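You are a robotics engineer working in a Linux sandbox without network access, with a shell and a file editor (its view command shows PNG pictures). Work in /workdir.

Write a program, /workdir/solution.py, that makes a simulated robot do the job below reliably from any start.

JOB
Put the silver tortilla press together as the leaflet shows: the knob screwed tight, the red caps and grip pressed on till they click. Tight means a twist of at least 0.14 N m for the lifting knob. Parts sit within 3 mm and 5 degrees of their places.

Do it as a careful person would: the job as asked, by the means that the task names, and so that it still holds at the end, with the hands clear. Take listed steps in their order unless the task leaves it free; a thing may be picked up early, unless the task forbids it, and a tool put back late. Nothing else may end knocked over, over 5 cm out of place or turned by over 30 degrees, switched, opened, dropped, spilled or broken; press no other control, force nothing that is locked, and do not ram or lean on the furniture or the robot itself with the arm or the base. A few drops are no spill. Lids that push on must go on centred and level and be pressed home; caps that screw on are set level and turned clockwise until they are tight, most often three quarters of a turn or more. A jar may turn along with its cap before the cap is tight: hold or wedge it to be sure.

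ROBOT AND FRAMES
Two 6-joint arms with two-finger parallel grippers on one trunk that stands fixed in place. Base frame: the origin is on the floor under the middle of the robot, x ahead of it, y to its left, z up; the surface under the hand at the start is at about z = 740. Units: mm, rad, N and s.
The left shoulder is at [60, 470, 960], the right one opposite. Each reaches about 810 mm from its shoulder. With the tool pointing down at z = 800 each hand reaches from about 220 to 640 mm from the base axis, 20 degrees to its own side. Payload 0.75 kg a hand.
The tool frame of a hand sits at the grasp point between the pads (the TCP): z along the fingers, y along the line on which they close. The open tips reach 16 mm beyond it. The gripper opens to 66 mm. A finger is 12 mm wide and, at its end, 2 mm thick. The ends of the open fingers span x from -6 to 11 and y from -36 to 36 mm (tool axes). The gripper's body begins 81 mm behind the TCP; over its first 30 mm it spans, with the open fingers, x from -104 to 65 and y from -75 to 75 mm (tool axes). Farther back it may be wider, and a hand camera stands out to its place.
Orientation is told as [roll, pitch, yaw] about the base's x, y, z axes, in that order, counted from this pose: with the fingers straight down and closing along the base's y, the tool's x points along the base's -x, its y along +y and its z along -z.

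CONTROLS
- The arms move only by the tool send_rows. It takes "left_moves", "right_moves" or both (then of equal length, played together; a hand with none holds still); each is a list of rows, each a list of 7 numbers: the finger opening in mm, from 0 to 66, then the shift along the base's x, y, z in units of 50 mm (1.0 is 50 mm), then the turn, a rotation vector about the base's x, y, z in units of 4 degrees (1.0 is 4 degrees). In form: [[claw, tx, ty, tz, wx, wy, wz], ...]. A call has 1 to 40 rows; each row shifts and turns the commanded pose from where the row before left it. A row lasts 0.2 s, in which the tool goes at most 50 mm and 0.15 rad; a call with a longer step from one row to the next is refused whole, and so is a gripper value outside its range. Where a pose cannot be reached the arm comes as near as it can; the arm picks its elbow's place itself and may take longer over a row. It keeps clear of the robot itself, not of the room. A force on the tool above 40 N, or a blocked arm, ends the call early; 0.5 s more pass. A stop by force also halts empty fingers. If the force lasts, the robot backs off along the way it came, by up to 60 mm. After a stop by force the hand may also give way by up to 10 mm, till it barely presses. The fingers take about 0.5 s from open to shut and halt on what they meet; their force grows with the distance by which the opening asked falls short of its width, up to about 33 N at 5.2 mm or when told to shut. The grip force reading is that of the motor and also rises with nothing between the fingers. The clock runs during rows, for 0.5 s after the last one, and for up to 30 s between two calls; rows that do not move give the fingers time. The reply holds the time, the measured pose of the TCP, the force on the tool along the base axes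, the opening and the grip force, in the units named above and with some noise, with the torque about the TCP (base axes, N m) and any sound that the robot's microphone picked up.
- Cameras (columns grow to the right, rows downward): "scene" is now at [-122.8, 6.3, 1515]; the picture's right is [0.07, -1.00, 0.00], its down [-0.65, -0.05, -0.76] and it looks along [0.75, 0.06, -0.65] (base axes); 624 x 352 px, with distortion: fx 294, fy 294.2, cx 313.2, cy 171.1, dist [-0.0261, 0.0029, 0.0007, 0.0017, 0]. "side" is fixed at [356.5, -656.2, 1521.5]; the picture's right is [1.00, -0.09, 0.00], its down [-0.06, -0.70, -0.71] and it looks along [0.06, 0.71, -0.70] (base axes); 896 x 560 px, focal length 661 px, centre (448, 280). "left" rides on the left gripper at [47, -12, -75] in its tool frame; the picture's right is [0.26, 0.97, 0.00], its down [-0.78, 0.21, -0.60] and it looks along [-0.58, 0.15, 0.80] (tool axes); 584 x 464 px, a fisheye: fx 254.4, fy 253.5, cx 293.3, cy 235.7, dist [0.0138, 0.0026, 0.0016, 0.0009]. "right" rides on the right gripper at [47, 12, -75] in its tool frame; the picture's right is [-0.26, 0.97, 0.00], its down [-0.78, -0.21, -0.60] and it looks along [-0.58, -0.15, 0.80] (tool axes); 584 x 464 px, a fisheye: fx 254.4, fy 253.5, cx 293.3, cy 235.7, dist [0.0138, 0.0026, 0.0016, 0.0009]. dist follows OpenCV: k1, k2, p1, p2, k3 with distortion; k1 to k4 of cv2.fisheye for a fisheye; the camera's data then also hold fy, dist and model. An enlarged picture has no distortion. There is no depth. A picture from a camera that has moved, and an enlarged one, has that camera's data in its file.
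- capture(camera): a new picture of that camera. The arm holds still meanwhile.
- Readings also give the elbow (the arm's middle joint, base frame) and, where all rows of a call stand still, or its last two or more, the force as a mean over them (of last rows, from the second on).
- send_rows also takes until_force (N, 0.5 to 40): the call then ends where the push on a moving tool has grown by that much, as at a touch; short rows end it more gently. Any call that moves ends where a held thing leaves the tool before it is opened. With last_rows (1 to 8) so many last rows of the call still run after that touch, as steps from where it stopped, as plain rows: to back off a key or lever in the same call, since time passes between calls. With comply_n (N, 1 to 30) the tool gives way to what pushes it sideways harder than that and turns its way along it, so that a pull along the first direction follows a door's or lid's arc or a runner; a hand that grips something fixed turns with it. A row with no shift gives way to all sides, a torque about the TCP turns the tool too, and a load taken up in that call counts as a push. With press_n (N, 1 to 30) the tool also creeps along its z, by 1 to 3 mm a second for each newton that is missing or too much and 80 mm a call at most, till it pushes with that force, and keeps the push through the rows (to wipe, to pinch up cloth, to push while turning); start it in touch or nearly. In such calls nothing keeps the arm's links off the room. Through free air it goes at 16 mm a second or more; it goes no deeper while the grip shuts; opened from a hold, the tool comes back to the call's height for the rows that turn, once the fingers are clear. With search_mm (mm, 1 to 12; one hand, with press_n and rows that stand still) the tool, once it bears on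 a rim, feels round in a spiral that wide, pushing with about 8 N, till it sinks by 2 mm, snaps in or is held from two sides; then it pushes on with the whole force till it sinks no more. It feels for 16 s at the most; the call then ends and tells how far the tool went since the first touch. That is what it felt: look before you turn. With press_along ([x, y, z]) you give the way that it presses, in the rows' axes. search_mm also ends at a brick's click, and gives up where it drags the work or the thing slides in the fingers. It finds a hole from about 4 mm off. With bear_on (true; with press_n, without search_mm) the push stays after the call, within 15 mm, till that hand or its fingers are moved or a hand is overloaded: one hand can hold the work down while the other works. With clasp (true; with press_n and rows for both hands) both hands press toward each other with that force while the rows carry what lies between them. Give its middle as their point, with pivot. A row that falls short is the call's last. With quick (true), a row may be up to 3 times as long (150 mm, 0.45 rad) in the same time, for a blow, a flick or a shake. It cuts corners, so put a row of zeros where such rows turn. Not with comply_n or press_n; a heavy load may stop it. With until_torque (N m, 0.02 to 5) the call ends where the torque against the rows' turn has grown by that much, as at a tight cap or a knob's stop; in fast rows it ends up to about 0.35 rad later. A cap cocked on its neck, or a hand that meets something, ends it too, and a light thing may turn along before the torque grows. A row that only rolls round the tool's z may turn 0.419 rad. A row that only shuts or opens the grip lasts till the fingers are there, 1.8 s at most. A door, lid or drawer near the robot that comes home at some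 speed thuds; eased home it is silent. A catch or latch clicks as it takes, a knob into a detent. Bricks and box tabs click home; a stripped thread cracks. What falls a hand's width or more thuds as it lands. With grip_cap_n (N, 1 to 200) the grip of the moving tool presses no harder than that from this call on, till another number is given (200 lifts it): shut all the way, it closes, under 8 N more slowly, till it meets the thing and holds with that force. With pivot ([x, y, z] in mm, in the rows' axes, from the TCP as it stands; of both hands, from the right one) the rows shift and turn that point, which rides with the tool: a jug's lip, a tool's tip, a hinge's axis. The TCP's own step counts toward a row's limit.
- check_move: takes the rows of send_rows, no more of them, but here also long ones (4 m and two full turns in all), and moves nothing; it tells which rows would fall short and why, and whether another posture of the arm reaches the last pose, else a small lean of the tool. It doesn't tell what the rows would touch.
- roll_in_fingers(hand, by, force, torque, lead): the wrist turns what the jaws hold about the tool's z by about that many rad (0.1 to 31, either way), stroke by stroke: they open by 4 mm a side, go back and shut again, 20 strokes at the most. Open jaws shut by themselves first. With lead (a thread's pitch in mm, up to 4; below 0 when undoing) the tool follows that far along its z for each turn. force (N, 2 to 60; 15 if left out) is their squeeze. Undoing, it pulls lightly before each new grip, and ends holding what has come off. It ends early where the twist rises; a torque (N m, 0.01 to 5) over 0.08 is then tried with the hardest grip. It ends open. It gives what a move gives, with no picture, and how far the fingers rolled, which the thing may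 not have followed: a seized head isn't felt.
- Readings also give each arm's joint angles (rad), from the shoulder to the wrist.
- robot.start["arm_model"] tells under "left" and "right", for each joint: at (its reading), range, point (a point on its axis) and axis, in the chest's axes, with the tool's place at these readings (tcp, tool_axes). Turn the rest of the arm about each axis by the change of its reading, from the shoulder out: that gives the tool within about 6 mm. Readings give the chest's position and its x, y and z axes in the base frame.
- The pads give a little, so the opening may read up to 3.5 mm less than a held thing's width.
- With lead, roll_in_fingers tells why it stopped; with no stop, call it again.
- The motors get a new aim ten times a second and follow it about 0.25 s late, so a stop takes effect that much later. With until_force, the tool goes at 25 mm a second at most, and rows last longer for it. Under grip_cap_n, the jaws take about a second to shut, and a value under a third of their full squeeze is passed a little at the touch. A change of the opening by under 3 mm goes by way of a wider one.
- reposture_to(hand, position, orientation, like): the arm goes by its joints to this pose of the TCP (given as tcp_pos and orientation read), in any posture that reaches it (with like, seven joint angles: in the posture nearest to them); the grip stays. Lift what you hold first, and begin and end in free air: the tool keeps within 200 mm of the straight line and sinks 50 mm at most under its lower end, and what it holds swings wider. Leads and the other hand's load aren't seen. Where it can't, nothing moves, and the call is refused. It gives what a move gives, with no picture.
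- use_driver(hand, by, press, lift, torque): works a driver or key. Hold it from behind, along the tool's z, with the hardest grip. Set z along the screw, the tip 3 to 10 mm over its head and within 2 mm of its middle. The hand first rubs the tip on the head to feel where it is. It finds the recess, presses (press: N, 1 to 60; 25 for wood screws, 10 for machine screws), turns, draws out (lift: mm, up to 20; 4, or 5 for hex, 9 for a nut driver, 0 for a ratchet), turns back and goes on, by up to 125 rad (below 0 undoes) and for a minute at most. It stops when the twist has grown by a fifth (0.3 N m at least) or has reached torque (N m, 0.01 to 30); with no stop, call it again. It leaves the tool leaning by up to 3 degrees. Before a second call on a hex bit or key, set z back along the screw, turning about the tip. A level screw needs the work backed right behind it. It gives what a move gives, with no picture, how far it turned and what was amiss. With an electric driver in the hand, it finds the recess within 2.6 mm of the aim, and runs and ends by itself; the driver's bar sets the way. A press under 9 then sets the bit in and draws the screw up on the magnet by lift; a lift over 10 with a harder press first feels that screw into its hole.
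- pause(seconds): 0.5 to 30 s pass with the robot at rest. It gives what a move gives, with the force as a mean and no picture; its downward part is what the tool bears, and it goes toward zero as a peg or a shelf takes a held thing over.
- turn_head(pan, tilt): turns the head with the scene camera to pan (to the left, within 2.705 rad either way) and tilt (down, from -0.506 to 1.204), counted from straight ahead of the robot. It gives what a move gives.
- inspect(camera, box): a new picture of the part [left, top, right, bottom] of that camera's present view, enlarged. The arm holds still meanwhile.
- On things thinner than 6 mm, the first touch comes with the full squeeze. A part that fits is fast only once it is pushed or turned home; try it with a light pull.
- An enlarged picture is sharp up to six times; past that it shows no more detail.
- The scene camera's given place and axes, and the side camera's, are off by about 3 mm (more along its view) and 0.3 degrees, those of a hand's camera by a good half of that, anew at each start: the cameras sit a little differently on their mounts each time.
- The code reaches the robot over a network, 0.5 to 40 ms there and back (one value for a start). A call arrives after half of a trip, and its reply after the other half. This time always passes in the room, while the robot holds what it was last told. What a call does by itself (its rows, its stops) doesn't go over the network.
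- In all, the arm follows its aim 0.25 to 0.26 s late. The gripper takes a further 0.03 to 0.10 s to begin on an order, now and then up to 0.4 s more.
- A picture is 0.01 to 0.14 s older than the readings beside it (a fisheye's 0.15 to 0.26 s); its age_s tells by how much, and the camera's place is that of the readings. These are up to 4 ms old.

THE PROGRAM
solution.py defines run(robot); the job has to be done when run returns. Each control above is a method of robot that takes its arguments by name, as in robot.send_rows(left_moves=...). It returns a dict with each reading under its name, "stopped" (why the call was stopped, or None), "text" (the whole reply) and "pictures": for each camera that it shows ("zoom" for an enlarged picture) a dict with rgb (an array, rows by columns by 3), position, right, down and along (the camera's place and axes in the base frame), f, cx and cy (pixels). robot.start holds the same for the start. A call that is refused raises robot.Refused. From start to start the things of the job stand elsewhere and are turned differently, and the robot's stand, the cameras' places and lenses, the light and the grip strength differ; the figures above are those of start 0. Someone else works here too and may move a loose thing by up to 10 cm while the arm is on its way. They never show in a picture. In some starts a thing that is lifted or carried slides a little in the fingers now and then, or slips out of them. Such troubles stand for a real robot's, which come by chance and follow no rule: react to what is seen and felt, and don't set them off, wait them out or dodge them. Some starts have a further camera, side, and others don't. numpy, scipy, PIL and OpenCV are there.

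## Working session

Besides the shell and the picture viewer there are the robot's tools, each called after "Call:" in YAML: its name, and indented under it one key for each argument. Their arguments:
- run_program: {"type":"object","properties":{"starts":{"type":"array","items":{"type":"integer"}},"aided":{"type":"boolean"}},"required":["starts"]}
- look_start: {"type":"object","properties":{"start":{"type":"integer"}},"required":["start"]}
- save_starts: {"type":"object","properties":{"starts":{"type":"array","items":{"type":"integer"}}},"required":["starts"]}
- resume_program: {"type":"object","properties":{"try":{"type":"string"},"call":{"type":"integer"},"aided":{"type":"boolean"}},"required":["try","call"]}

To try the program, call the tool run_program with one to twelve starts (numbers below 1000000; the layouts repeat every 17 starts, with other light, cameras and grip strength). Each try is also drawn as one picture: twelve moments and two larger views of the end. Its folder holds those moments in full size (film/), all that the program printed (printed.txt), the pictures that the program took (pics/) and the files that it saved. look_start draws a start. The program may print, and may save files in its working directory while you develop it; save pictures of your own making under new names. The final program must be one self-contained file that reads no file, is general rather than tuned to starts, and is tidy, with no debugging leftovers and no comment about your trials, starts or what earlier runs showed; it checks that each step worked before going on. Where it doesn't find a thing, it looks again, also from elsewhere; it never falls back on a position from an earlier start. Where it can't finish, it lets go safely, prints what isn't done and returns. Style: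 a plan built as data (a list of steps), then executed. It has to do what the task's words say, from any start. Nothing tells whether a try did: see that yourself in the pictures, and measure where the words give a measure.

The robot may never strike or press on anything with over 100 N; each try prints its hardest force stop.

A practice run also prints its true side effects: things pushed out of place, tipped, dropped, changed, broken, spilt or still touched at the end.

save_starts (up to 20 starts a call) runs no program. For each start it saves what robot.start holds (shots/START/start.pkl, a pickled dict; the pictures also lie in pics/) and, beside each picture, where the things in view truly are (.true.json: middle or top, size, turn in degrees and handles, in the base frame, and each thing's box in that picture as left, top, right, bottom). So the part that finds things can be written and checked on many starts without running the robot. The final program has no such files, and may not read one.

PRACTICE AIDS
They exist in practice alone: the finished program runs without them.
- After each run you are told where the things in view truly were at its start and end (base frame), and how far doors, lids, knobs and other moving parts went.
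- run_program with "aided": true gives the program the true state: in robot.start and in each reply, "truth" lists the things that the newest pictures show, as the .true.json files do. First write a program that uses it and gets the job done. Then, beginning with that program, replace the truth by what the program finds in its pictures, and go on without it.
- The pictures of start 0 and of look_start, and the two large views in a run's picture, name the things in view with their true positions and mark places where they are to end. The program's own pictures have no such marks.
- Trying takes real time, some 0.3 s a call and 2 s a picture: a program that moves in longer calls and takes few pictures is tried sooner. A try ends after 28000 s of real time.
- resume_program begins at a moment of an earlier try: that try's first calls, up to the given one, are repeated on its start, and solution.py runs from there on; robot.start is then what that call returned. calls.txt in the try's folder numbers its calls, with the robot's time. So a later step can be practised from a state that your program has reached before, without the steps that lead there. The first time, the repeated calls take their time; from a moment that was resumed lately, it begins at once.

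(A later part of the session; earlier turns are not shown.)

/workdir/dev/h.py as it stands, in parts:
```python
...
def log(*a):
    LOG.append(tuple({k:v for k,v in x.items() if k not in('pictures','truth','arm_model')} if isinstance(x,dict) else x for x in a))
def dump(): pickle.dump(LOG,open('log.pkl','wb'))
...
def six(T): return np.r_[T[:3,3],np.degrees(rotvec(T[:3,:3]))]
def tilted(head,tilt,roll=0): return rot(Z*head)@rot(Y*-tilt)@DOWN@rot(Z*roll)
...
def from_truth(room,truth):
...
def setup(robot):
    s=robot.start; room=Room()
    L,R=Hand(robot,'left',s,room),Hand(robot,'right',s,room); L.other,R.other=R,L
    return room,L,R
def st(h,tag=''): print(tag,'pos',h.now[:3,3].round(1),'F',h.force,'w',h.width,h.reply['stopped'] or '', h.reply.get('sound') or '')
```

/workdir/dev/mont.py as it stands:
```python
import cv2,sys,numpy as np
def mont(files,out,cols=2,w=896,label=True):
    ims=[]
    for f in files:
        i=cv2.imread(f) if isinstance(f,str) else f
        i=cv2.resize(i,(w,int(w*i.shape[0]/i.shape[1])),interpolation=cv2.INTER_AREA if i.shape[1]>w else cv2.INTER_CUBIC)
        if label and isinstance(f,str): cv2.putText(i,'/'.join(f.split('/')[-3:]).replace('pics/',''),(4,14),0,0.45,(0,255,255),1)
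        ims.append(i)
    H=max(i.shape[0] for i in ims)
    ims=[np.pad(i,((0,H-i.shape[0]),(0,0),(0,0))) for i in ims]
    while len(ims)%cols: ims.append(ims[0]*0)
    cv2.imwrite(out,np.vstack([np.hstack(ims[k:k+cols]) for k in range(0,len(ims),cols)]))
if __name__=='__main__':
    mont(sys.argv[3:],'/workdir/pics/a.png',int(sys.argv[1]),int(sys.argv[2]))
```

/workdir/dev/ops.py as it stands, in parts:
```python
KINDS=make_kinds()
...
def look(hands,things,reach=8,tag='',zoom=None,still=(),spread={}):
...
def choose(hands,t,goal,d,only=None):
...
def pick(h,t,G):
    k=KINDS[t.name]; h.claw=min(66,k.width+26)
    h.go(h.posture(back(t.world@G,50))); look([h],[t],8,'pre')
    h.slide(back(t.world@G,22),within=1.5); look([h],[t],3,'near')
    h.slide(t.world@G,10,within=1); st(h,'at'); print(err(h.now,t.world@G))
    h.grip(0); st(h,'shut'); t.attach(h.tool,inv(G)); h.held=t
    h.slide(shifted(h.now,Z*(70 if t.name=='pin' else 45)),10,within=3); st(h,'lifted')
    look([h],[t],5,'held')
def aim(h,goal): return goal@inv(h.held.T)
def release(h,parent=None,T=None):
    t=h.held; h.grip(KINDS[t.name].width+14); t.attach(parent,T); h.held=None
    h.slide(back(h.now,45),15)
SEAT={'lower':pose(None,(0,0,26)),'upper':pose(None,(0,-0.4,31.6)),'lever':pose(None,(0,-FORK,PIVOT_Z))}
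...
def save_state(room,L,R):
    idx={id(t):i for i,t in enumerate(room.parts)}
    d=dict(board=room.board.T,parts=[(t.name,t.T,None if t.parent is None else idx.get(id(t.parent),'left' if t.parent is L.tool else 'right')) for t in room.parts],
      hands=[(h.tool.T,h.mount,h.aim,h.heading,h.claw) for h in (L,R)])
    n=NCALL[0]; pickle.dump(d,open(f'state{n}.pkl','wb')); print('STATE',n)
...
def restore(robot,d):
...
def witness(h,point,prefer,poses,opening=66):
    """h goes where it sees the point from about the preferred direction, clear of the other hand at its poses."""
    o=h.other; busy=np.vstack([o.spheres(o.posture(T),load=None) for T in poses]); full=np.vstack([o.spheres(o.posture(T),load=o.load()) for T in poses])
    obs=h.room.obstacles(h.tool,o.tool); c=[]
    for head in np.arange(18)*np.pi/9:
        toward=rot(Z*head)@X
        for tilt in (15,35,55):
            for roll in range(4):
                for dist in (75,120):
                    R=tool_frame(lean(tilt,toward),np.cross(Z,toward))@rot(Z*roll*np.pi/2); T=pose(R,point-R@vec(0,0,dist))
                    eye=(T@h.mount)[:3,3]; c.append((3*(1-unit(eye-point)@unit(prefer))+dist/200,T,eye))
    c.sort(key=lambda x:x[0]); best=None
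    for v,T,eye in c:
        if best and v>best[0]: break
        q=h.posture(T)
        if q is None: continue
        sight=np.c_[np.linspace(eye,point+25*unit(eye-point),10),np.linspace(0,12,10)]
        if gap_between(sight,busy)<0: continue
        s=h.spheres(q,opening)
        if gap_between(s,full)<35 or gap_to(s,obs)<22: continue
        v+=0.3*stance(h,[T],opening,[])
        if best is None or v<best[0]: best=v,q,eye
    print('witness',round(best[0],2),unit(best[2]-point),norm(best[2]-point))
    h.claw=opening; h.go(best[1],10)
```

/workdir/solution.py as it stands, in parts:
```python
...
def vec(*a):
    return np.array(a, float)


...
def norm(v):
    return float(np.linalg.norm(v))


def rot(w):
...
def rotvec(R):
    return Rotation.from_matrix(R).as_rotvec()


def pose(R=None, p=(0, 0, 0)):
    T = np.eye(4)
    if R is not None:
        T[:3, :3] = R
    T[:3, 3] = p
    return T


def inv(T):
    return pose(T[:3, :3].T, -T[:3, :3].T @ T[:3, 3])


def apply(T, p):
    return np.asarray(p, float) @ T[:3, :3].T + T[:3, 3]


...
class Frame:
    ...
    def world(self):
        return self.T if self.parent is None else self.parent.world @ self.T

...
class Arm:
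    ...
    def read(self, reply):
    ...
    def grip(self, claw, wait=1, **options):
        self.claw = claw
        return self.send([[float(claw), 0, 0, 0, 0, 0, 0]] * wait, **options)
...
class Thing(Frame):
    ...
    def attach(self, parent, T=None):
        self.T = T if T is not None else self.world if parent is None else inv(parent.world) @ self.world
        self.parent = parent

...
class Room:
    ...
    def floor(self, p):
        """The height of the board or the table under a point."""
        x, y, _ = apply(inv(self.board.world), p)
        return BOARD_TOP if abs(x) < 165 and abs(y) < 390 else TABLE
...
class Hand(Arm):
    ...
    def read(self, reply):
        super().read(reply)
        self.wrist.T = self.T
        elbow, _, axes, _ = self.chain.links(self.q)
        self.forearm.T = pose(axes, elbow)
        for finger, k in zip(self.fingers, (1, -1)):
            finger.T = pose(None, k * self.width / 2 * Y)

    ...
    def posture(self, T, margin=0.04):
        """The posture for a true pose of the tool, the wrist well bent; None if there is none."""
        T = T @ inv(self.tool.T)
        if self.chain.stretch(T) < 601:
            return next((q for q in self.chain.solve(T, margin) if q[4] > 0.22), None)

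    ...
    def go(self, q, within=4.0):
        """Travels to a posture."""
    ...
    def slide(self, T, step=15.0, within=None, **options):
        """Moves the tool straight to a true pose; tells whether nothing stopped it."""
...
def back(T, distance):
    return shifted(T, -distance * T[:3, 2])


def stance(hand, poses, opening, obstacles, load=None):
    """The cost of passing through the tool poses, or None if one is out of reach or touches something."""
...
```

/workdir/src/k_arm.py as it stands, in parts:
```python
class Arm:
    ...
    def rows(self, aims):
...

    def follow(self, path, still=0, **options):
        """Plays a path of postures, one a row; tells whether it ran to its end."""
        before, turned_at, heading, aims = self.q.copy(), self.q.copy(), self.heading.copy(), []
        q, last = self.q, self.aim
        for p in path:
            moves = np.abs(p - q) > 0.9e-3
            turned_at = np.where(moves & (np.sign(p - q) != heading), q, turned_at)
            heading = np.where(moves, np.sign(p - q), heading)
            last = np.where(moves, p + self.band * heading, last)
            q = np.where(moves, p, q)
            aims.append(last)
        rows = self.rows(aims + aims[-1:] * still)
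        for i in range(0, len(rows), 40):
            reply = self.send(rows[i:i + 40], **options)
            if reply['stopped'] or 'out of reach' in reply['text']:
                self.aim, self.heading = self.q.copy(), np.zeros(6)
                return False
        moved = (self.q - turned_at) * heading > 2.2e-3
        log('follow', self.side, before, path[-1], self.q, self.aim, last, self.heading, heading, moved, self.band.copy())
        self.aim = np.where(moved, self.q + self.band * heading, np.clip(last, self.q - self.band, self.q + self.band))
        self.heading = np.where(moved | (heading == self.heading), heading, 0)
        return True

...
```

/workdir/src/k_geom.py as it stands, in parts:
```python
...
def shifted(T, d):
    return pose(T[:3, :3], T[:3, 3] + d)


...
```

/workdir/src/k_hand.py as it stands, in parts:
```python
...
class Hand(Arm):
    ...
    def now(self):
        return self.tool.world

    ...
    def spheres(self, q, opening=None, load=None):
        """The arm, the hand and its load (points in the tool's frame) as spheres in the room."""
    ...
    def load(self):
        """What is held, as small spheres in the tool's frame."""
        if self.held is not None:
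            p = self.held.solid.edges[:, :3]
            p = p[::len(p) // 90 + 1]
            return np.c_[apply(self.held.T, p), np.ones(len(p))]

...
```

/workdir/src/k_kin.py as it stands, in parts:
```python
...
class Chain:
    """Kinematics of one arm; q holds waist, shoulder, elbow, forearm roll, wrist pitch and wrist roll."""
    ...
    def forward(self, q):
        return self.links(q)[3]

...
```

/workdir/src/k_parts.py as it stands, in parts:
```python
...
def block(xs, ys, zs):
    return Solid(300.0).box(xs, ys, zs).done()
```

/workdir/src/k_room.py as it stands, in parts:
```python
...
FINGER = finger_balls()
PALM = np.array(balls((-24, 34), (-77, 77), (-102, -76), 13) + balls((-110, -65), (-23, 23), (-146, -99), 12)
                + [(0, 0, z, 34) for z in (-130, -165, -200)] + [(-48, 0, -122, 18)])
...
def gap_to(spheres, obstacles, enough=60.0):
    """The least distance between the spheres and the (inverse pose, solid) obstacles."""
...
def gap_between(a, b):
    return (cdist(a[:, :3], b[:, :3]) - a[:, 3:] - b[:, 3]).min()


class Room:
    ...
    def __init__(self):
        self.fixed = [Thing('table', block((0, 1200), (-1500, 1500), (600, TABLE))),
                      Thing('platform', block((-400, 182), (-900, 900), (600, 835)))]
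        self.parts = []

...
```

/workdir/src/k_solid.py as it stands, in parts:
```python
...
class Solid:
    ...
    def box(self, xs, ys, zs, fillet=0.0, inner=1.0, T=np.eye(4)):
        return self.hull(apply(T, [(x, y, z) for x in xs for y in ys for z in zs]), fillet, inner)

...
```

Call:
run_program:
  starts: [0]
  aided: true

```text
start 0: the program ran to its end; ended at 32 s after 30 calls; force stops 0; side effects: none; picture: runs/011_start0/film.png
truly, at the start (base frame, mm): press base middle [558.0, 137.0, 798.0], turned -74.0 degrees; lower press plate middle [668.0, 466.0, 766.0], turned -115.0 degrees; upper press plate middle [588.0, -105.0, 772.0], turned -90.0 degrees; press lever middle [497.0, 376.0, 770.0], turned -180.0 degrees; pivot pin middle [447.0, -240.0, 792.0], turned -90.0 degrees; pivot pin middle [507.0, -240.0, 792.0], turned -90.0 degrees; pin cap middle [356.0, -176.0, 749.0], turned 55.0 degrees; pin cap middle [457.0, -153.0, 761.0], turned -89.0 degrees; lever grip middle [430.0, 387.0, 791.0], turned -92.0 degrees; lifting knob middle [679.0, -291.0, 753.0], turned 86.0 degrees; red salsa jar middle [452.0, -385.0, 776.0], turned -100.0 degrees; green salsa jar middle [472.0, -475.0, 776.0], turned -98.0 degrees; blue parts board middle [572.0, 110.0, 768.0], turned -90.0 degrees
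truly, at the end (base frame, mm): press base middle [343.0, 31.0, 793.0], turned -88.0 degrees; lower press plate middle [668.0, 466.0, 766.0], turned -115.0 degrees; upper press plate middle [587.0, -105.0, 772.0], turned -90.0 degrees; press lever middle [497.0, 375.0, 770.0], turned -180.0 degrees; pivot pin middle [447.0, -240.0, 792.0], turned -90.0 degrees; pivot pin middle [507.0, -240.0, 792.0], turned -90.0 degrees; pin cap middle [356.0, -176.0, 749.0], turned 55.0 degrees; pin cap middle [457.0, -153.0, 761.0], turned -89.0 degrees; lever grip middle [430.0, 387.0, 791.0], turned -92.0 degrees; lifting knob middle [679.0, -291.0, 753.0], turned 86.0 degrees; red salsa jar middle [452.0, -385.0, 776.0], turned -100.0 degrees; green salsa jar middle [472.0, -475.0, 776.0], turned -98.0 degrees; brown carton left wall middle [297.0, -665.0, 748.0], turned to 2.0 degrees (shut 90.0, open 0.0); brown carton left bottom flap middle [212.0, -665.0, 748.0], turned to 0.0 degrees (shut 90.0, open 0.0); masa flour box middle [492.0, -580.0, 777.0], turned -7.0 degrees; brown carton left top flap middle [382.0, -665.0, 748.0], turned to 0.0 degrees (shut 90.0, open 0.0)
truly, parts that move: brown carton left wall turns from 90 (shut) to 0 (open) degrees: 2 at the start, 2 to 2 on the way, 2 at the end; brown carton left bottom flap turns from 90 (shut) to 0 (open) degrees: 0 at the start, 0 to 0 on the way, 0 at the end; brown carton left top flap turns from 90 (shut) to 0 (open) degrees: 0 at the start, 0 to 0 on the way, 0 at the end
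0 pre base 0.58 [-0.3 -1.   0.1][ 0.  -0.   1.1] E [1.6 1.  1.5 1.4 0.9 0.2]
shut pos [452.3 101.8 815.4] F [ 1.3 -3.3  0. ] w 25.8  
drag pos [424.4 106.8 815.6] F [13.3 -6.7 -3.3] w 25.8  
[ 8.6   5.21 -1.41  0.13 -0.38  0.02] [ 0.05  0.37 -0.27]
1 drag base 0.62 [-1.7  0.3  1.1][ 0.6 -0.   0.1] E [1.6 1.  1.5 1.4 0.9 0.2]
[532.3  134.2  750.83   0.19   0.05 -75.8 ]
drag pos [379.5  97.6 815.9] F [11.9 -4.7 -5.4] w 25.8  
[ 0.34  4.06 -1.11  0.36  0.07  1.38] [-0.09  0.15  0.16]
2 drag base 0.62 [-0.7 -0.1  0. ][-0.1 -0.3 -0.2] E [1.6 1.  1.5 1.4 0.9 0.2]
[487.54 121.81 750.44  -0.09   0.3  -77.12]
drag pos [352.   84.  815.1] F [13.4  1.   2.9] w 25.8  
[ 9.3   3.37 10.07 -0.62 -0.98  1.1 ] [ 0.19 -0.17  0.39]
3 drag base 0.68 [-0.3  0.2  0.6][-0.1  0.8 -0.6] E [1.6 1.  1.5 1.4 0.9 0.2]
[462.43 102.94 750.93   0.51  -0.67 -79.62]
drag pos [300.8  58.8 801.1] F [7.5 0.5 0.3] w 26.9  
[-5.76 -4.94 -3.93  0.1   0.45 -0.14] [ 0.04 -0.64  0.44]
4 drag base 0.63 [0.3 0.4 0.8][-5.3 -0.3 -1.2] E [1.6 1.  1.5 1.4 0.9 0.2]
[415.49  73.57 744.05   4.18  -3.14 -82.42]
drag pos [271.1  45.2 800.5] F [ 9.9 -3.4  0.5] w 27.1  
[ 0.52  2.08 -4.51  0.43  0.12  0.03] [ 0.31 -0.19  0.45]
5 drag base 0.63 [-0.1 -0.2  0.3][-0.7 -0.6 -0.4] E [1.6 1.  1.5 1.4 0.9 0.2]
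[387.09  55.23 745.34   4.76  -4.31 -84.65]
drag pos [230.5  20.7 802.8] F [2.4 7.  0. ] w 26.9  
[-4.49  1.41 -2.21  0.66  0.38  0.19] [ 0.15 -0.36  0.53]
6 drag base 0.63 [-0.2 -0.2  0. ][ 0.9 -0.3 -0.3] E [1.6 1.  1.5 1.4 0.9 0.2]
[345.6   25.51 745.28   3.74  -3.6  -87.1 ]
7 after base 0.64 [5.1 6.6 5.4][ 0.2 -0.6  1.8] E [0.9 0.5 2.2 1.8 0.8 0.5]
[344.61  24.06 750.18   3.84  -3.97 -87.37]
STATE 30
```

```bash
cd /workdir
cat > dev/mk.sh <<'E'
#!/bin/bash
cd /workdir && cat src/k_{geom,cam,solid,fit,kin,arm,parts,room,hand,grasp}.py dev/h.py dev/ops.py $1 > solution.py
if [ -n "$2" ]; then python3 -c "
import base64,re,sys
print('import base64\nSTATE=pickle.loads(base64.b64decode(%r))\nNCALL[0]=%s'%(base64.b64encode(open('$2','rb').read()),re.findall(r'(\d+)\.pkl','$2')[0]))" >> solution.py; fi
python3 -m py_compile solution.py
E
cat >> dev/ops.py <<'E'
def drag(h,base,goal):
    room=h.room
    c=[(stance(h,[base.world@G,back(base.world@G,50)],50,[]),stance(h,[goal@G],50,[]),G) for G in KINDS['base'].grasps[:2]]
    G=min([x for x in c if x[0] is not None and x[1] is not None],key=lambda x:x[0]+x[1])[2]
    t=base; h.claw=56
    h.go(h.posture(back(t.world@G,70))); look([h],[t],8,'pre',spread={t:(5,5,1,.03,.03,.04)})
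    h.slide(t.world@G,10,within=1); h.grip(0)
    A=base.world; base.attach(h.tool); h.held=base; n=int(norm(goal[:3,3]-A[:3,3])/45)+1
    for k in list(range(1,n+1))+[n]:
        s=k/n; w=rotvec(goal[:3,:3]@A[:3,:3].T); p=A[:3,3]+(goal[:3,3]-A[:3,3])*(s,s**1.6,0)
        T=pose(rot(w*s)@A[:3,:3],p)@G; T[2,3]=room.floor(T[:3,3]+X*55)+63
        h.slide(T,10)
    st(h,'dragged'); h.grip(56); t.attach(None); h.held=None; h.slide(back(h.now,70))
    t.T=pose(goal[:3,:3],(*t.T[:2,3],740))
    look([h],[t],10,'after',spread={t:(6,6,.5,.005,.005,.08)}); print(six(base.world))
E
cat > dev/e9.py <<'E'
def main(robot):
    room,L,R,P=restore(robot,STATE); base=P['base'][0]; base.T[:3,3]=(344,28,746)
    drag(L,base,pose(rot(Z*-np.pi/2),(326,25,740)))
    t=P['lower'][0]; h,G,S=choose([L],t,base.world@SEAT['lower'],Z*55); pick(h,t,G)
    goal=lambda dz: base.world@pose(None,(0,0,dz))@SEAT[t.name]@S
    witness(R,apply(base.world,(0,0,30)),vec(0,-1,1),[aim(h,goal(d)) for d in(0,55)])
    h.go(h.posture(aim(h,goal(55)))); look([L,R],[t,base],6,'over')
    h.slide(aim(h,goal(10)),10,within=1); look([L,R],[t,base],2.5,'close'); print('err',six(inv(goal(0))@t.world))
    h.slide(aim(h,goal(7)),5,within=0.8); h.slide(aim(h,goal(-4)),3); st(h,'down')
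    release(h,base); look([L,R],[t,base],3,'after',spread={t:(3,.03)}); print('lower',six(t.T)); h.go(h.home)
    t=P['upper'][0]; h,G,S=choose([R],t,base.world@SEAT['upper'],Z*55); pick(h,t,G)
    witness(L,apply(base.world,(0,110,50)),vec(0.6,0.2,1),[aim(h,goal(d)) for d in(0,55)])
    h.go(h.posture(aim(h,goal(55)))); look([L,R],[t,base],6,'over',still=P['lower'])
    h.slide(aim(h,goal(26)),10,within=1); look([L,R],[t,base],2.5,'close',still=P['lower']); print('err',six(inv(goal(0))@t.world))
    save_state(room,L,R)
    h.slide(aim(h,goal(23)),5,within=0.6)
    look([L],[t,base],2,'down',still=P['lower']); print('err',six(inv(goal(0))@t.world))
    h.slide(aim(h,goal(-5)),3); st(h,'down')
    look([L,R],[t,base],4,'down',still=P['lower']); print('err',six(inv(goal(0))@t.world))
    release(h,base); look([L,R],[t,base],3,'after',spread={t:(3,.03)}); print('upper',six(t.T)); h.go(h.home); L.go(L.home)
    save_state(room,L,R)
E
dev/mk.sh dev/e9.py runs/011_start0/state30.pkl; tail -3 runs/011_start0/calls.txt | cut -c1-150
```

```text
28 28.3 s capture
29 31.8 s send_rows
30 32.5 s send_rows
```

Call:
resume_program:
  try: "011_start0"
  call: 30

```text
start 0: the program crashed; ended at 57 s after 23 calls; force stops 0; side effects: tp plate is still touched; picture: runs/012_start0/film.png
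truly, at the start (base frame, mm): press base middle [558.0, 137.0, 798.0], turned -74.0 degrees; lower press plate middle [668.0, 466.0, 766.0], turned -115.0 degrees; upper press plate middle [588.0, -105.0, 772.0], turned -90.0 degrees; press lever middle [497.0, 376.0, 770.0], turned -180.0 degrees; pivot pin middle [447.0, -240.0, 792.0], turned -90.0 degrees; pivot pin middle [507.0, -240.0, 792.0], turned -90.0 degrees; pin cap middle [356.0, -176.0, 749.0], turned 55.0 degrees; pin cap middle [457.0, -153.0, 761.0], turned -89.0 degrees; lever grip middle [430.0, 387.0, 791.0], turned -92.0 degrees; lifting knob middle [679.0, -291.0, 753.0], turned 86.0 degrees; red salsa jar middle [452.0, -385.0, 776.0], turned -100.0 degrees; green salsa jar middle [472.0, -475.0, 776.0], turned -98.0 degrees; blue parts board middle [572.0, 110.0, 768.0], turned -90.0 degrees
truly, at the end (base frame, mm): press base middle [342.0, 31.0, 793.0], turned -88.0 degrees; lower press plate middle [668.0, 465.0, 813.0], turned -115.0 degrees; upper press plate middle [587.0, -105.0, 772.0], turned -90.0 degrees; press lever middle [497.0, 375.0, 770.0], turned -180.0 degrees; pivot pin middle [447.0, -240.0, 792.0], turned -90.0 degrees; pivot pin middle [507.0, -240.0, 792.0], turned -90.0 degrees; pin cap middle [356.0, -176.0, 749.0], turned 55.0 degrees; pin cap middle [457.0, -153.0, 761.0], turned -89.0 degrees; lever grip middle [430.0, 387.0, 791.0], turned -92.0 degrees; lifting knob middle [679.0, -291.0, 753.0], turned 86.0 degrees; blue parts board middle [572.0, 110.0, 768.0], turned -90.0 degrees; red salsa jar middle [452.0, -385.0, 776.0], turned -100.0 degrees; green salsa jar middle [472.0, -475.0, 776.0], turned -98.0 degrees; press leaflet middle [861.0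, 98.0, 873.0], turned -88.0 degrees; brown carton left wall middle [297.0, -665.0, 748.0], turned to 2.0 degrees (shut 90.0, open 0.0); masa flour box middle [492.0, -580.0, 777.0], turned -7.0 degrees
truly, parts that move: brown carton left wall turns from 90 (shut) to 0 (open) degrees: 2 at the start, 2 to 2 on the way, 2 at the end; brown carton left bottom flap turns from 90 (shut) to 0 (open) degrees: 0 at the start, 0 to 0 on the way, 0 at the end; brown carton left top flap turns from 90 (shut) to 0 (open) degrees: 0 at the start, 0 to 0 on the way, 0 at the end
0 pre base 0.64 [-0.1 -5.3  0.2][-0.6  0.7  0.5] E [1.7 0.5 2.9 1.8 1.2 0.3]
dragged pos [224.7  19.5 808.4] F [ 4.4 -7.2 17.2] w 26.9  
1 after base 0.68 [-2.2  7.7 -0.4][-0.  -0.7  2.4] E [ 0.5  0.6 -3.3  6.   1.2  0.5]
[339.65  25.53 739.61   0.53  -0.58 -87.56]
lower [(np.float64(0.83), 'l', 3), (np.float64(1.1), 'l', 1), (np.float64(1.11), 'l', 6), (np.float64(1.12), 'l', 8), (np.float64(1.44), 'l', 2), (np.float64(1.61), 'l', 12)]
2 pre lower 0.84 [ 1.9 -2.4  0.2][-1.7  1.  -0.5] E [ 1.9  1.1 -2.9  3.   1.1  0.8]
3 near lower 0.85 [-0.5  0.1 -0.1][ 0.1  0.  -0.1] E [ 1.6  1.2 -3.1  3.   1.   0.9]
at pos [625.4 376.9 781.5] F [ 5.7 -1.5 -1.4] w 38.0  
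[-0.41 -0.62  0.18  0.08  0.16  0.07]
shut pos [625.  377.2 781.1] F [ 6.9 -1.3  0.8] w 11.3  
lifted pos [625.6 377.8 828.1] F [ 1.5 -0.7 -3.7] w 11.3  
4 held lower 0.75 [-1.2  0.5  0.5][-0.2  0.1 -0.2] E [ 1.6  1.2 -3.1  3.   1.   0.9]
Traceback (most recent call last):
  File "solution.py", line 1066, in run
    try: main(Counted(robot))
         ~~~~^^^^^^^^^^^^^^^^
  File "solution.py", line 1113, in main
    witness(R,apply(base.world,(0,0,30)),vec(0,-1,1),[aim(h,goal(d)) for d in(0,55)])
    ~~~~~~~^^^^^^^^^^^^^^^^^^^^^^^^^^^^^^^^^^^^^^^^^^^^^^^^^^^^^^^^^^^^^^^^^^^^^^^^^^
  File "solution.py", line 1091, in witness
    print('witness',round(best[0],2),unit(best[2]-point),norm(best[2]-point))
                          ~~~~^^^
TypeError: 'NoneType' object is not subscriptable
```

```bash
cd /workdir && ls runs/012_start0/film runs/012_start0/pics | head -40; cat runs/012_start0/calls.txt | head -14; python3 - <<'E'
import pickle,numpy as np
np.set_printoptions(precision=1,suppress=True)
for l in pickle.load(open('runs/012_start0/log.pkl','rb'))[:18]:
    if l[0]=='send': r=l[4]; print(l[2],r['left_tcp_pos'],r['left_contact_force'],r['left_wrist_torque'],r['left_gripper_width'],r['stopped'],r['text'][:110].split('\n')[0])
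E
```

```text
runs/012_start0/film:
00_0s.png
01_6s.png
02_11s.png
03_16s.png
04_23s.png
05_28s.png
06_28s.png
07_36s.png
08_42s.png
09_48s.png
10_53s.png
11_57s.png

runs/012_start0/pics:
040_left.json
040_left.png
048_left.json
048_left.png
052_left.json
052_left.png
055_left.json
055_left.png
063_left.json
063_left.png
1 2.5 s send_rows
2 3.2 s send_rows
3 5.8 s send_rows
4 6.5 s send_rows
5 9.6 s send_rows
6 10.3 s send_rows
7 11.1 s send_rows
8 11.1 s capture
9 12.9 s send_rows
10 13.6 s send_rows
11 14.3 s send_rows
12 15.0 s send_rows
13 16.5 s send_rows
14 17.8 s send_rows
14 [221.6, 28.2, 862.7] [-2.4, 4.9, 1.3] [0.13, 0.04, 0.04] 55.9 None clock: 35.8
1 [221.8, 19.9, 870.8] [-0.9, 0.5, -2.5] [-0.15, -0.03, -0.02] 55.9 None clock: 36.5
7 [225.2, 17.2, 816.9] [0.0, -1.4, 2.2] [0.13, 0.05, 0.0] 55.9 None clock: 38.4
1 [226.4, 17.5, 816.5] [0.0, -0.9, 9.5] [0.25, -0.05, -0.04] 25.8 None clock: 39.8
2 [224.5, 17.7, 812.0] [4.7, -7.2, 16.6] [0.16, -0.51, 0.23] 26.9 None clock: 40.8
2 [224.1, 17.9, 811.3] [4.4, -7.2, 17.2] [0.19, -0.54, 0.25] 26.9 None clock: 41.5
1 [227.3, 17.7, 813.1] [0.5, -2.2, 1.0] [0.11, 0.05, -0.02] 56.3 None clock: 43.4
5 [224.3, 26.1, 803.8] [4.2, -6.5, -1.6] [0.16, 0.12, 0.02] 56.1 None clock: 44.1
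17 [607.1, 376.4, 826.0] [-6.7, 1.2, 1.2] [0.03, 0.12, 0.04] 38.0 None clock: 48.2
1 [615.1, 383.6, 824.0] [-7.1, 1.7, -0.2] [-0.01, -0.13, 0.03] 38.0 None clock: 49.0
2 [622.5, 379.5, 802.4] [-7.2, 1.6, 1.0] [0.05, -0.13, 0.03] 38.0 None clock: 50.0
1 [622.3, 378.8, 799.3] [-7.3, 1.7, 0.6] [-0.02, 0.11, -0.03] 38.0 None clock: 50.7
```

View /workdir/runs/012_start0/film.png

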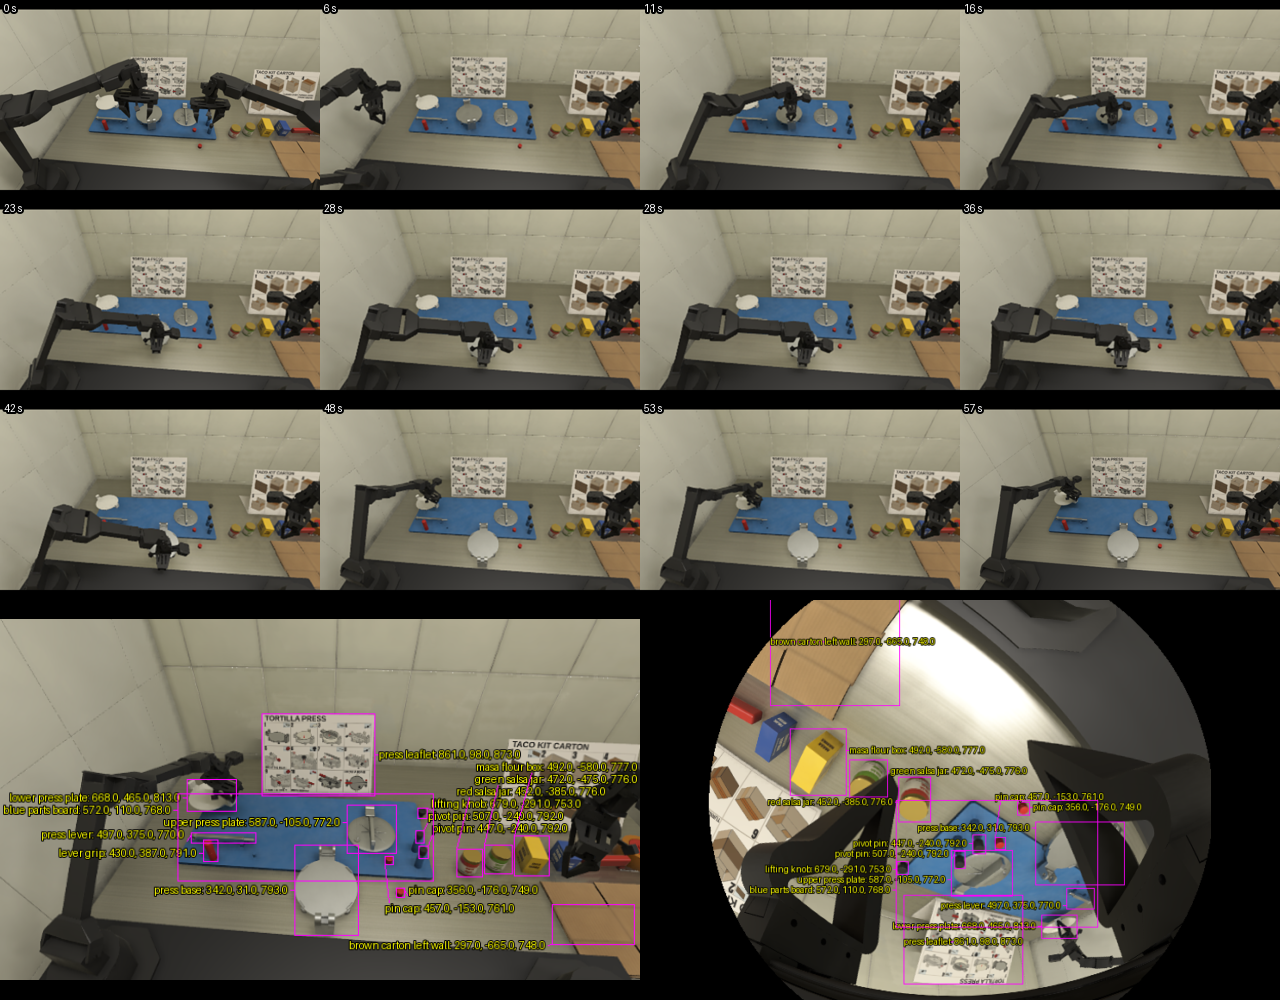

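```bash
cd /workdir && MODS="k_geom k_kin" python3 - <<'E'
exec(open('dev/lib.py').read())
np.set_printoptions(precision=1,suppress=True,linewidth=200)
c=Chain('left'); f=lambda q:c.forward(q)[:3,3]
for l in pickle.load(open('runs/012_start0/log.pkl','rb'))[:16]:
    if l[0]=='follow': print('  before',f(l[2]),'want',f(l[3]),'got',f(l[4]),'aim0',f(l[5]),'aim1',f(l[6]),l[8])
    else: print(l[2],l[4]['left_tcp_pos'],[x for x in l[4]['text'].split('\n') if ':' not in x[:28] or 'sound' in x])
E
cat runs/012_start0/calls.txt | sed -n 29,42p
```

```text
14 [221.6, 28.2, 862.7] ["left joints allow a turn about the tool's z of: [2.793, -3.142]"]
  before [ 269.5  449.2 1037.9] want [222.3  21.4 871. ] got [221.6  27.6 863.2] aim0 [ 270.1  450.  1032.4] aim1 [221.5  20.6 863.8] [ 1.  1. -1. -1. -1.  1.]
1 [221.8, 19.9, 870.8] ["left joints allow a turn about the tool's z of: [2.793, -3.142]"]
  before [221.6  27.6 863.2] want [222.3  21.4 871. ] got [222.4  19.4 870.6] aim0 [220.9  26.9 856. ] aim1 [224.   19.  881.4] [-1. -1. -1.  1.  1. -1.]
7 [225.2, 17.2, 816.9] ["left hand out of reach, approached as far as the arm can: row 6 (row 6: the arm would meet the robot's body; short by 3.0 mm and 0.0 rad)", "left joints allow a turn about the tool's z of: [0.175, 0.0]"]
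1 [226.4, 17.5, 816.5] ["left joints allow a turn about the tool's z of: [2.793, -3.142]"]
2 [224.5, 17.7, 812.0] ["left joints allow a turn about the tool's z of: [0.0, 0.0]"]
  before [226.8  17.3 816.2] want [215.4  22.7 805.9] got [224.5  17.6 811.5] aim0 [226.   16.8 817.4] aim1 [214.9  27.3 795.8] [-1.  1.  1.  1. -1. -1.]
2 [224.1, 17.9, 811.3] ["left hand out of reach, approached as far as the arm can: row 1 (row 1: the arm would meet the robot's body; short by 8.0 mm and 0.035 rad)", "left joints allow a turn about the tool's z of: [0.0, 0.0]"]
1 [227.3, 17.7, 813.1] ["left hand out of reach, approached as far as the arm can: row 1 (row 1: the arm can't take that pose from this posture; short by 0.0 mm and 0.087 rad)", "left joints allow a turn about the tool's z of: [2.793, -3.316]"]
5 [224.3, 26.1, 803.8] ["left hand out of reach, approached as far as the arm can: row 1 (row 1: the arm would meet the robot's body; short by 5.0 mm and 0.017 rad)", "left joints allow a turn about the tool's z of: [0.175, 0.0]"]
17 [607.1, 376.4, 826.0] ["left joints allow a turn about the tool's z of: [2.793, -3.142]"]
  before [224.3  26.3 803.6] want [614.5 383.6 823.2] got [607.2 376.4 825.3] aim0 [224.3  26.3 803.6] aim1 [614.3 385.  814.7] [-1.  1. -1.  1. -1.  1.]
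1 [615.1, 383.6, 824.0] ["left joints allow a turn about the tool's z of: [2.793, -3.316]"]
  before [607.2 376.4 825.3] want [614.5 383.6 823.2] got [615.8 384.1 823.4] aim0 [607.1 377.6 816.9] aim1 [613.6 385.  814.5] [-1.  1. -1.  1.  1. -1.]
2 [622.5, 379.5, 802.4] ["left joints allow a turn about the tool's z of: [2.618, -3.316]"]
29 31.8 s send_rows
30 32.5 s send_rows
31 35.8 s send_rows
32 36.5 s send_rows
33 36.5 s capture
34 38.4 s send_rows
35 39.8 s send_rows
36 40.8 s send_rows
37 41.5 s send_rows
38 43.4 s send_rows
39 44.1 s send_rows
40 44.1 s capture
41 48.2 s send_rows
42 49.0 s send_rows
```

```bash
cd /workdir && python3 dev/mont.py 2 584 runs/012_start0/o00{0,1}.jpg
```

```text
(no output)
```

View /workdir/pics/a.png

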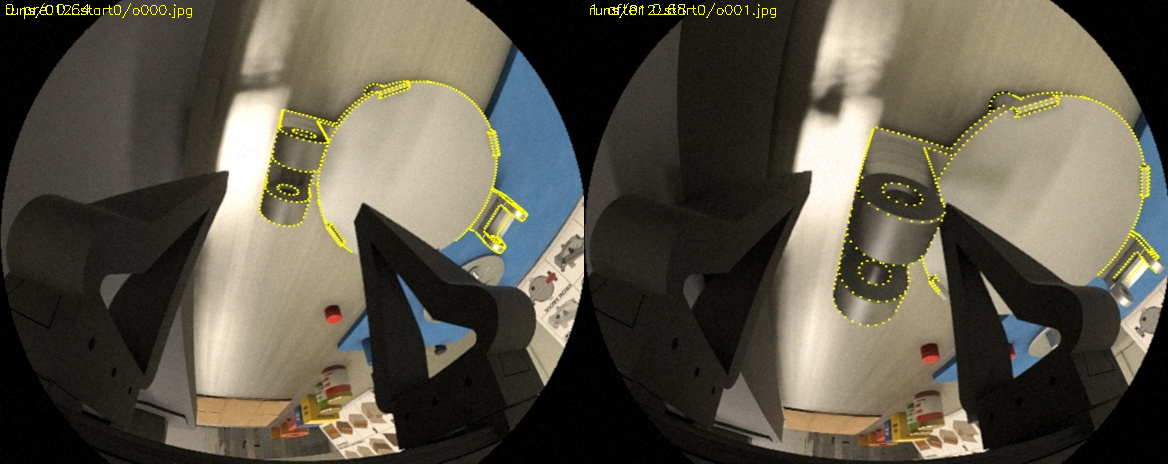

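```bash
cd /workdir && cat > dev/e10.py <<'E'
import re
def main(robot):
    room,L,R=setup(robot); P=from_truth(room,robot.start['truth'])
    R.go(R.home); L.go(L.posture(pose(tilted(-1.2,0.1),(330,60,950)))); out=[]
    def probe(h,T,d,claw,n=30,show=False):
        A=h.chain.forward(h.aim); rows=[]
        for B in (shifted(T,Z*(950-T[2,3])),T):
            rows.append([claw,*((B[:3,3]-A[:3,3])/50).tolist(),*(np.degrees(rotvec(B[:3,:3]@A[:3,:3].T))/4).tolist()]); A=B
        rows+=[[claw,*(d/50).tolist(),0,0,0]]*n
        r=robot.check_move(**{h.side+'_moves':rows})
        if show: print({k:v for k,v in r.items() if k!='truth'})
        m=re.search(r'rows? (\d+)',r['text']); k=int(m.group(1))-3 if m else n
        B=shifted(T,d*k); q=h.posture(B)
        g=gap_to(h.spheres(q,claw),[(np.eye(4),room.fixed[1].solid)]) if q is not None else None
        return B[:3,3],g and round(g,1),r['text'][:90] if k<0 else ''
    for i,(head,tilt,roll,z,claw) in enumerate([(-90,0,0,800,56),(-90,0,0,800,20),(-90,0,0,770,56),(0,0,0,800,30),(0,0,180,800,30),(-90,45,0,820,22),(-90,45,180,820,22),(-90,45,0,784,22),(-90,45,180,784,22),(-90,60,0,784,22),(0,30,0,790,22),(0,30,180,790,22)]):
        print((head,tilt,roll,z,claw),*probe(L,pose(tilted(np.radians(head),np.radians(tilt),np.radians(roll)),(330,60,z)),X*-5.,claw,show=i==0))
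    for claw in (20,): print('down',*probe(L,pose(tilted(-1.57,0),(130,60,920)),Z*-4.,claw))
E
dev/mk.sh dev/e10.py
```

```text
(no output)
```

Call:
run_program:
  starts: [0]
  aided: true

```text
start 0: the program ran to its end; ended at 7 s after 17 calls; force stops 0; side effects: none; picture: runs/013_start0/film.png
truly, at the start (base frame, mm): press base middle [558.0, 137.0, 798.0], turned -74.0 degrees; lower press plate middle [668.0, 466.0, 766.0], turned -115.0 degrees; upper press plate middle [588.0, -105.0, 772.0], turned -90.0 degrees; press lever middle [497.0, 376.0, 770.0], turned -180.0 degrees; pivot pin middle [447.0, -240.0, 792.0], turned -90.0 degrees; pivot pin middle [507.0, -240.0, 792.0], turned -90.0 degrees; pin cap middle [356.0, -176.0, 749.0], turned 55.0 degrees; pin cap middle [457.0, -153.0, 761.0], turned -89.0 degrees; lever grip middle [430.0, 387.0, 791.0], turned -92.0 degrees; lifting knob middle [679.0, -291.0, 753.0], turned 86.0 degrees; red salsa jar middle [452.0, -385.0, 776.0], turned -100.0 degrees; green salsa jar middle [472.0, -475.0, 776.0], turned -98.0 degrees; blue parts board middle [572.0, 110.0, 768.0], turned -90.0 degrees
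truly, at the end (base frame, mm): press base middle [558.0, 137.0, 798.0], turned -74.0 degrees; lower press plate middle [668.0, 466.0, 766.0], turned -115.0 degrees; upper press plate middle [588.0, -105.0, 772.0], turned -90.0 degrees; press lever middle [497.0, 376.0, 770.0], turned -180.0 degrees; pivot pin middle [447.0, -240.0, 792.0], turned -90.0 degrees; pivot pin middle [507.0, -240.0, 792.0], turned -90.0 degrees; pin cap middle [356.0, -176.0, 749.0], turned 55.0 degrees; pin cap middle [457.0, -153.0, 761.0], turned -89.0 degrees; lever grip middle [430.0, 387.0, 791.0], turned -92.0 degrees; lifting knob middle [679.0, -291.0, 753.0], turned 86.0 degrees; blue parts board middle [572.0, 110.0, 768.0], turned -90.0 degrees; red salsa jar middle [452.0, -385.0, 776.0], turned -100.0 degrees; green salsa jar middle [472.0, -475.0, 776.0], turned -98.0 degrees; brown carton left wall middle [297.0, -665.0, 748.0], turned to 2.0 degrees (shut 90.0, open 0.0); brown carton left bottom flap middle [212.0, -665.0, 748.0], turned to 0.0 degrees (shut 90.0, open 0.0); masa flour box middle [492.0, -580.0, 777.0], turned -7.0 degrees
truly, parts that move: brown carton left wall turns from 90 (shut) to 0 (open) degrees: 2 at the start, 2 to 2 on the way, 2 at the end; brown carton left bottom flap turns from 90 (shut) to 0 (open) degrees: 0 at the start, 0 to 0 on the way, 0 at the end; brown carton left top flap turns from 90 (shut) to 0 (open) degrees: 0 at the start, 0 to 0 on the way, 0 at the end
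{'stopped': None, 'text': "left hand would fall short: row 24, 25, 26, 27, 28, 29, 30, 31, 32 (row 24: the arm would meet the robot's body; short by 8.0 mm and 0.0 rad; no clear posture reaches the last pose from here)", 'left hand would fall short': "row 24, 25, 26, 27, 28, 29, 30, 31, 32 (row 24: the arm would meet the robot's body; short by 8.0 mm and 0.0 rad; no clear posture reaches the last pose from here)", 'pictures': {}}
(-90, 0, 0, 800, 56) [225.  60. 800.] -5.0 
(-90, 0, 0, 800, 20) [225.  60. 800.] 7.3 
(-90, 0, 0, 770, 56) [235.  60. 770.] -4.7 
(0, 0, 0, 800, 30) [195.  60. 800.] -7.8 
(0, 0, 180, 800, 30) [190.  60. 800.] -10.8 
(-90, 45, 0, 820, 22) [225.  60. 820.] 6.3 
(-90, 45, 180, 820, 22) [220.  60. 820.] 1.3 
(-90, 45, 0, 784, 22) [240.  60. 784.] -15.9 
(-90, 45, 180, 784, 22) [235.  60. 784.] -8.8 
(-90, 60, 0, 784, 22) [250.  60. 784.] -9.0 
(0, 30, 0, 790, 22) [260.  60. 790.] -15.0 
(0, 30, 180, 790, 22) [220.  60. 790.] -13.5 
down [130.  60. 836.] -16.0
```

```bash
cd /workdir && cat > dev/e10.py <<'E'
import re
def main(robot):
    room,L,R=setup(robot); P=from_truth(room,robot.start['truth'])
    R.go(R.home); L.go(L.posture(pose(tilted(-1.2,0.1),(330,160,1000)))); out=[]
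    def probe(h,T,d,n=36):
        A=h.chain.forward(h.aim); rows=[]
        for B in (shifted(T,Z*(1000-T[2,3])),T):
            rows.append([22,*((B[:3,3]-A[:3,3])/50).tolist(),*(np.degrees(rotvec(B[:3,:3]@A[:3,:3].T))/4).tolist()]); A=B
        rows+=[[22,*(d/50).tolist(),0,0,0]]*n
        r=robot.check_move(**{h.side+'_moves':rows})
        m=re.search(r'rows? (\d+)',r['text']); k=int(m.group(1))-3 if m else n
        return shifted(T,d*k),k,r['text']
    L.grip(22); rng=np.random.default_rng(0)
    for i in range(60):
        head,tilt,roll,z=rng.uniform(-2,0),rng.uniform(0,1),rng.uniform(-2.4,2.4),rng.uniform(765,840)
        B,k,txt=probe(L,pose(tilted(head,tilt,roll),(310,100,z)),X*-3.5)
        if 'body' in txt and k>0: out.append(B)
    for i in range(12):
        head,tilt,roll=rng.uniform(-2,-1),rng.uniform(0,.8),rng.uniform(-2.4,2.4)
        B,k,txt=probe(L,pose(tilted(head,tilt,roll),(120,20,910)),Z*-3.)
        if 'body' in txt and k>0: out.append(B)
    pickle.dump(out,open('plat.pkl','wb'))
    for tilt,roll in ((45,0),(45,180),(65,0),(0,0)):
        R.claw=22; R.go(R.posture(pose(tilted(1.57,np.radians(tilt),np.radians(roll)*0.95),(350,-20,930))))
        for t2,r2 in ((45,0),(45,170),(65,0),(20,90)):
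            B,k,txt=probe(L,pose(tilted(-1.57,np.radians(t2),np.radians(r2)),(350,160,930)),Y*-5.)
            q=L.posture(B); print(tilt,roll,t2,r2,'dist',B[1,3]-R.now[1,3],'gap',q is not None and round(gap_between(L.spheres(q,66),R.spheres(R.q,66)),1), txt[txt.find('('):][8:40])
E
dev/mk.sh dev/e10.py
```

```text
(no output)
```

Call:
run_program:
  starts: [0]
  aided: true

```text
start 0: the program ran to its end; ended at 32 s after 99 calls; force stops 0; side effects: none; picture: runs/014_start0/film.png
truly, at the start (base frame, mm): press base middle [558.0, 137.0, 798.0], turned -74.0 degrees; lower press plate middle [668.0, 466.0, 766.0], turned -115.0 degrees; upper press plate middle [588.0, -105.0, 772.0], turned -90.0 degrees; press lever middle [497.0, 376.0, 770.0], turned -180.0 degrees; pivot pin middle [447.0, -240.0, 792.0], turned -90.0 degrees; pivot pin middle [507.0, -240.0, 792.0], turned -90.0 degrees; pin cap middle [356.0, -176.0, 749.0], turned 55.0 degrees; pin cap middle [457.0, -153.0, 761.0], turned -89.0 degrees; lever grip middle [430.0, 387.0, 791.0], turned -92.0 degrees; lifting knob middle [679.0, -291.0, 753.0], turned 86.0 degrees; red salsa jar middle [452.0, -385.0, 776.0], turned -100.0 degrees; green salsa jar middle [472.0, -475.0, 776.0], turned -98.0 degrees; blue parts board middle [572.0, 110.0, 768.0], turned -90.0 degrees
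truly, at the end (base frame, mm): press base middle [558.0, 137.0, 798.0], turned -74.0 degrees; lower press plate middle [668.0, 466.0, 766.0], turned -115.0 degrees; upper press plate middle [588.0, -105.0, 772.0], turned -90.0 degrees; press lever middle [497.0, 376.0, 770.0], turned -180.0 degrees; pivot pin middle [447.0, -240.0, 792.0], turned -90.0 degrees; pivot pin middle [507.0, -240.0, 792.0], turned -90.0 degrees; pin cap middle [356.0, -176.0, 749.0], turned 55.0 degrees; pin cap middle [457.0, -153.0, 761.0], turned -89.0 degrees; lever grip middle [430.0, 387.0, 791.0], turned -92.0 degrees; lifting knob middle [679.0, -291.0, 753.0], turned 86.0 degrees; blue parts board middle [572.0, 110.0, 768.0], turned -90.0 degrees; red salsa jar middle [452.0, -385.0, 776.0], turned -100.0 degrees
truly, parts that move: brown carton left wall turns from 90 (shut) to 0 (open) degrees: 2 at the start, 2 to 2 on the way, 2 at the end; brown carton left bottom flap turns from 90 (shut) to 0 (open) degrees: 0 at the start, 0 to 0 on the way, 0 at the end; brown carton left top flap turns from 90 (shut) to 0 (open) degrees: 0 at the start, 0 to 0 on the way, 0 at the end
45 0 45 0 dist -0.3999999999999986 gap -6.8 
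45 0 45 170 dist -0.3999999999999986 gap -6.4 
45 0 65 0 dist -0.3999999999999986 gap -6.6 
45 0 20 90 dist -0.3999999999999986 gap -6.1 
45 180 45 0 dist 0.0 gap -7.8 
45 180 45 170 dist 0.0 gap -5.8 
45 180 65 0 dist 0.0 gap -6.5 
45 180 20 90 dist 0.0 gap -15.5 
65 0 45 0 dist 0.0 gap -5.2 
65 0 45 170 dist 0.0 gap -5.3 
65 0 65 0 dist 0.0 gap -5.8 
65 0 20 90 dist 0.0 gap 14.7 
0 0 45 0 dist 49.6 gap -26.0  the arm would meet the other ar
0 0 45 170 dist 44.6 gap -5.5  the arm would meet the other ar
0 0 65 0 dist -0.3999999999999986 gap -20.6 
0 0 20 90 dist 54.6 gap -41.7  the arm would meet the other ar
```

```bash
cd /workdir && MODS="k_geom k_cam k_solid k_fit k_kin k_parts k_room" python3 - <<'E'
exec(open('dev/lib.py').read())
np.set_printoptions(precision=0,suppress=True,linewidth=200)
B=pickle.load(open('runs/014_start0/plat.pkl','rb')); print(len(B))
def sph(T,op,cam=True):
    f=FINGER+(0,op/2,0,0); l=np.vstack([f,f*(1,-1,1,1),PALM]+([[(47,-12,-75,15)]] if cam else [])); l[:,:3]=apply(T,l[:,:3]); return l
res=[]
for op in (66,22):
  for a in range(172,200,3):
    for b in range(805,840,3):
        s=block((-400,a),(-900,900),(600,b)); g=np.array([gap_to(sph(T,op),[(np.eye(4),s)]) for T in B]); res.append((g.std(),g.mean(),g.max(),g.min(),op,a,b,g))
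res.sort(key=lambda r:r[0])
for r in res[:6]: print(np.round(r[:7],1).tolist())
print(res[0][7])
E
```

```text
52
[2.6, 3.3, 8.9, -5.3, 22.0, 172.0, 823.0]
[2.6, 0.3, 5.9, -8.3, 22.0, 175.0, 826.0]
[2.6, -2.7, 2.9, -11.3, 22.0, 178.0, 829.0]
[2.6, -5.7, -0.1, -14.3, 22.0, 181.0, 832.0]
[2.6, -8.7, -3.1, -17.3, 22.0, 184.0, 835.0]
[2.6, -11.7, -6.1, -20.3, 22.0, 187.0, 838.0]
[ 1. -1.  6.  4.  2.  2.  4.  8. -5.  6.  5.  4.  3.  6.  3.  4.  7.  7.  3.  1.  2.  4.  1.  1. -1. -2.  5.  2.  4.  6.  4.  5.  4.  5.  7.  1.  6.  3.  3.  9.  4.  3.  4.  4.  4.  2.  2.  2.  2.
  1.  2.  3.]
```

```bash
cd /workdir
python3 - <<'E'
s=open('src/k_room.py').read()
s=s.replace("block((-400, 182), (-900, 900), (600, 835))","block((-400, 186), (-900, 900), (600, 840))")
open('src/k_room.py','w').write(s)
s=open('src/k_arm.py').read()
s=s.replace("def follow(self, path, still=0, **options):","def follow(self, path, still=0, touching=False, **options):")
s=s.replace("""        moved = (self.q - turned_at)""","""        if touching:
            self.aim, self.heading = last, heading
            return True
        moved = (self.q - turned_at)""")
s=s.replace("before, turned_at, heading, aims = self.q.copy(), self.q.copy(), self.heading.copy(), []","before, turned_at, heading, aims = self.q.copy(), self.q.copy(), self.heading.copy(), []")
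s=s.replace("""                self.aim, self.heading = self.q.copy(), np.zeros(6)
""","""                print('SHORT', reply['stopped'], [x for x in reply['text'].split('\\n') if 'reach' in x])
                self.aim, self.heading = self.q.copy(), np.zeros(6)
""")
open('src/k_arm.py','w').write(s)
s=open('dev/ops.py').read()
s=s.replace("for dist in (75,120):","for dist in (75,120,170):")
open('dev/ops.py','w').write(s)
s=open('dev/e9.py').read()
s=s.replace("    drag(L,base,pose(rot(Z*-np.pi/2),(326,25,740)))\n","")
s=s.replace("witness(R,apply(base.world,(0,0,30))","witness(R,apply(base.world,(70,0,30))")
s=s.replace("h.slide(aim(h,goal(-4)),3)","h.slide(aim(h,goal(-4)),3,touching=True)").replace("h.slide(aim(h,goal(-5)),3)","h.slide(aim(h,goal(-5)),3,touching=True)")
open('dev/e9.py','w').write(s)
E
dev/mk.sh dev/e9.py runs/011_start0/state30.pkl
```

```text
(no output)
```

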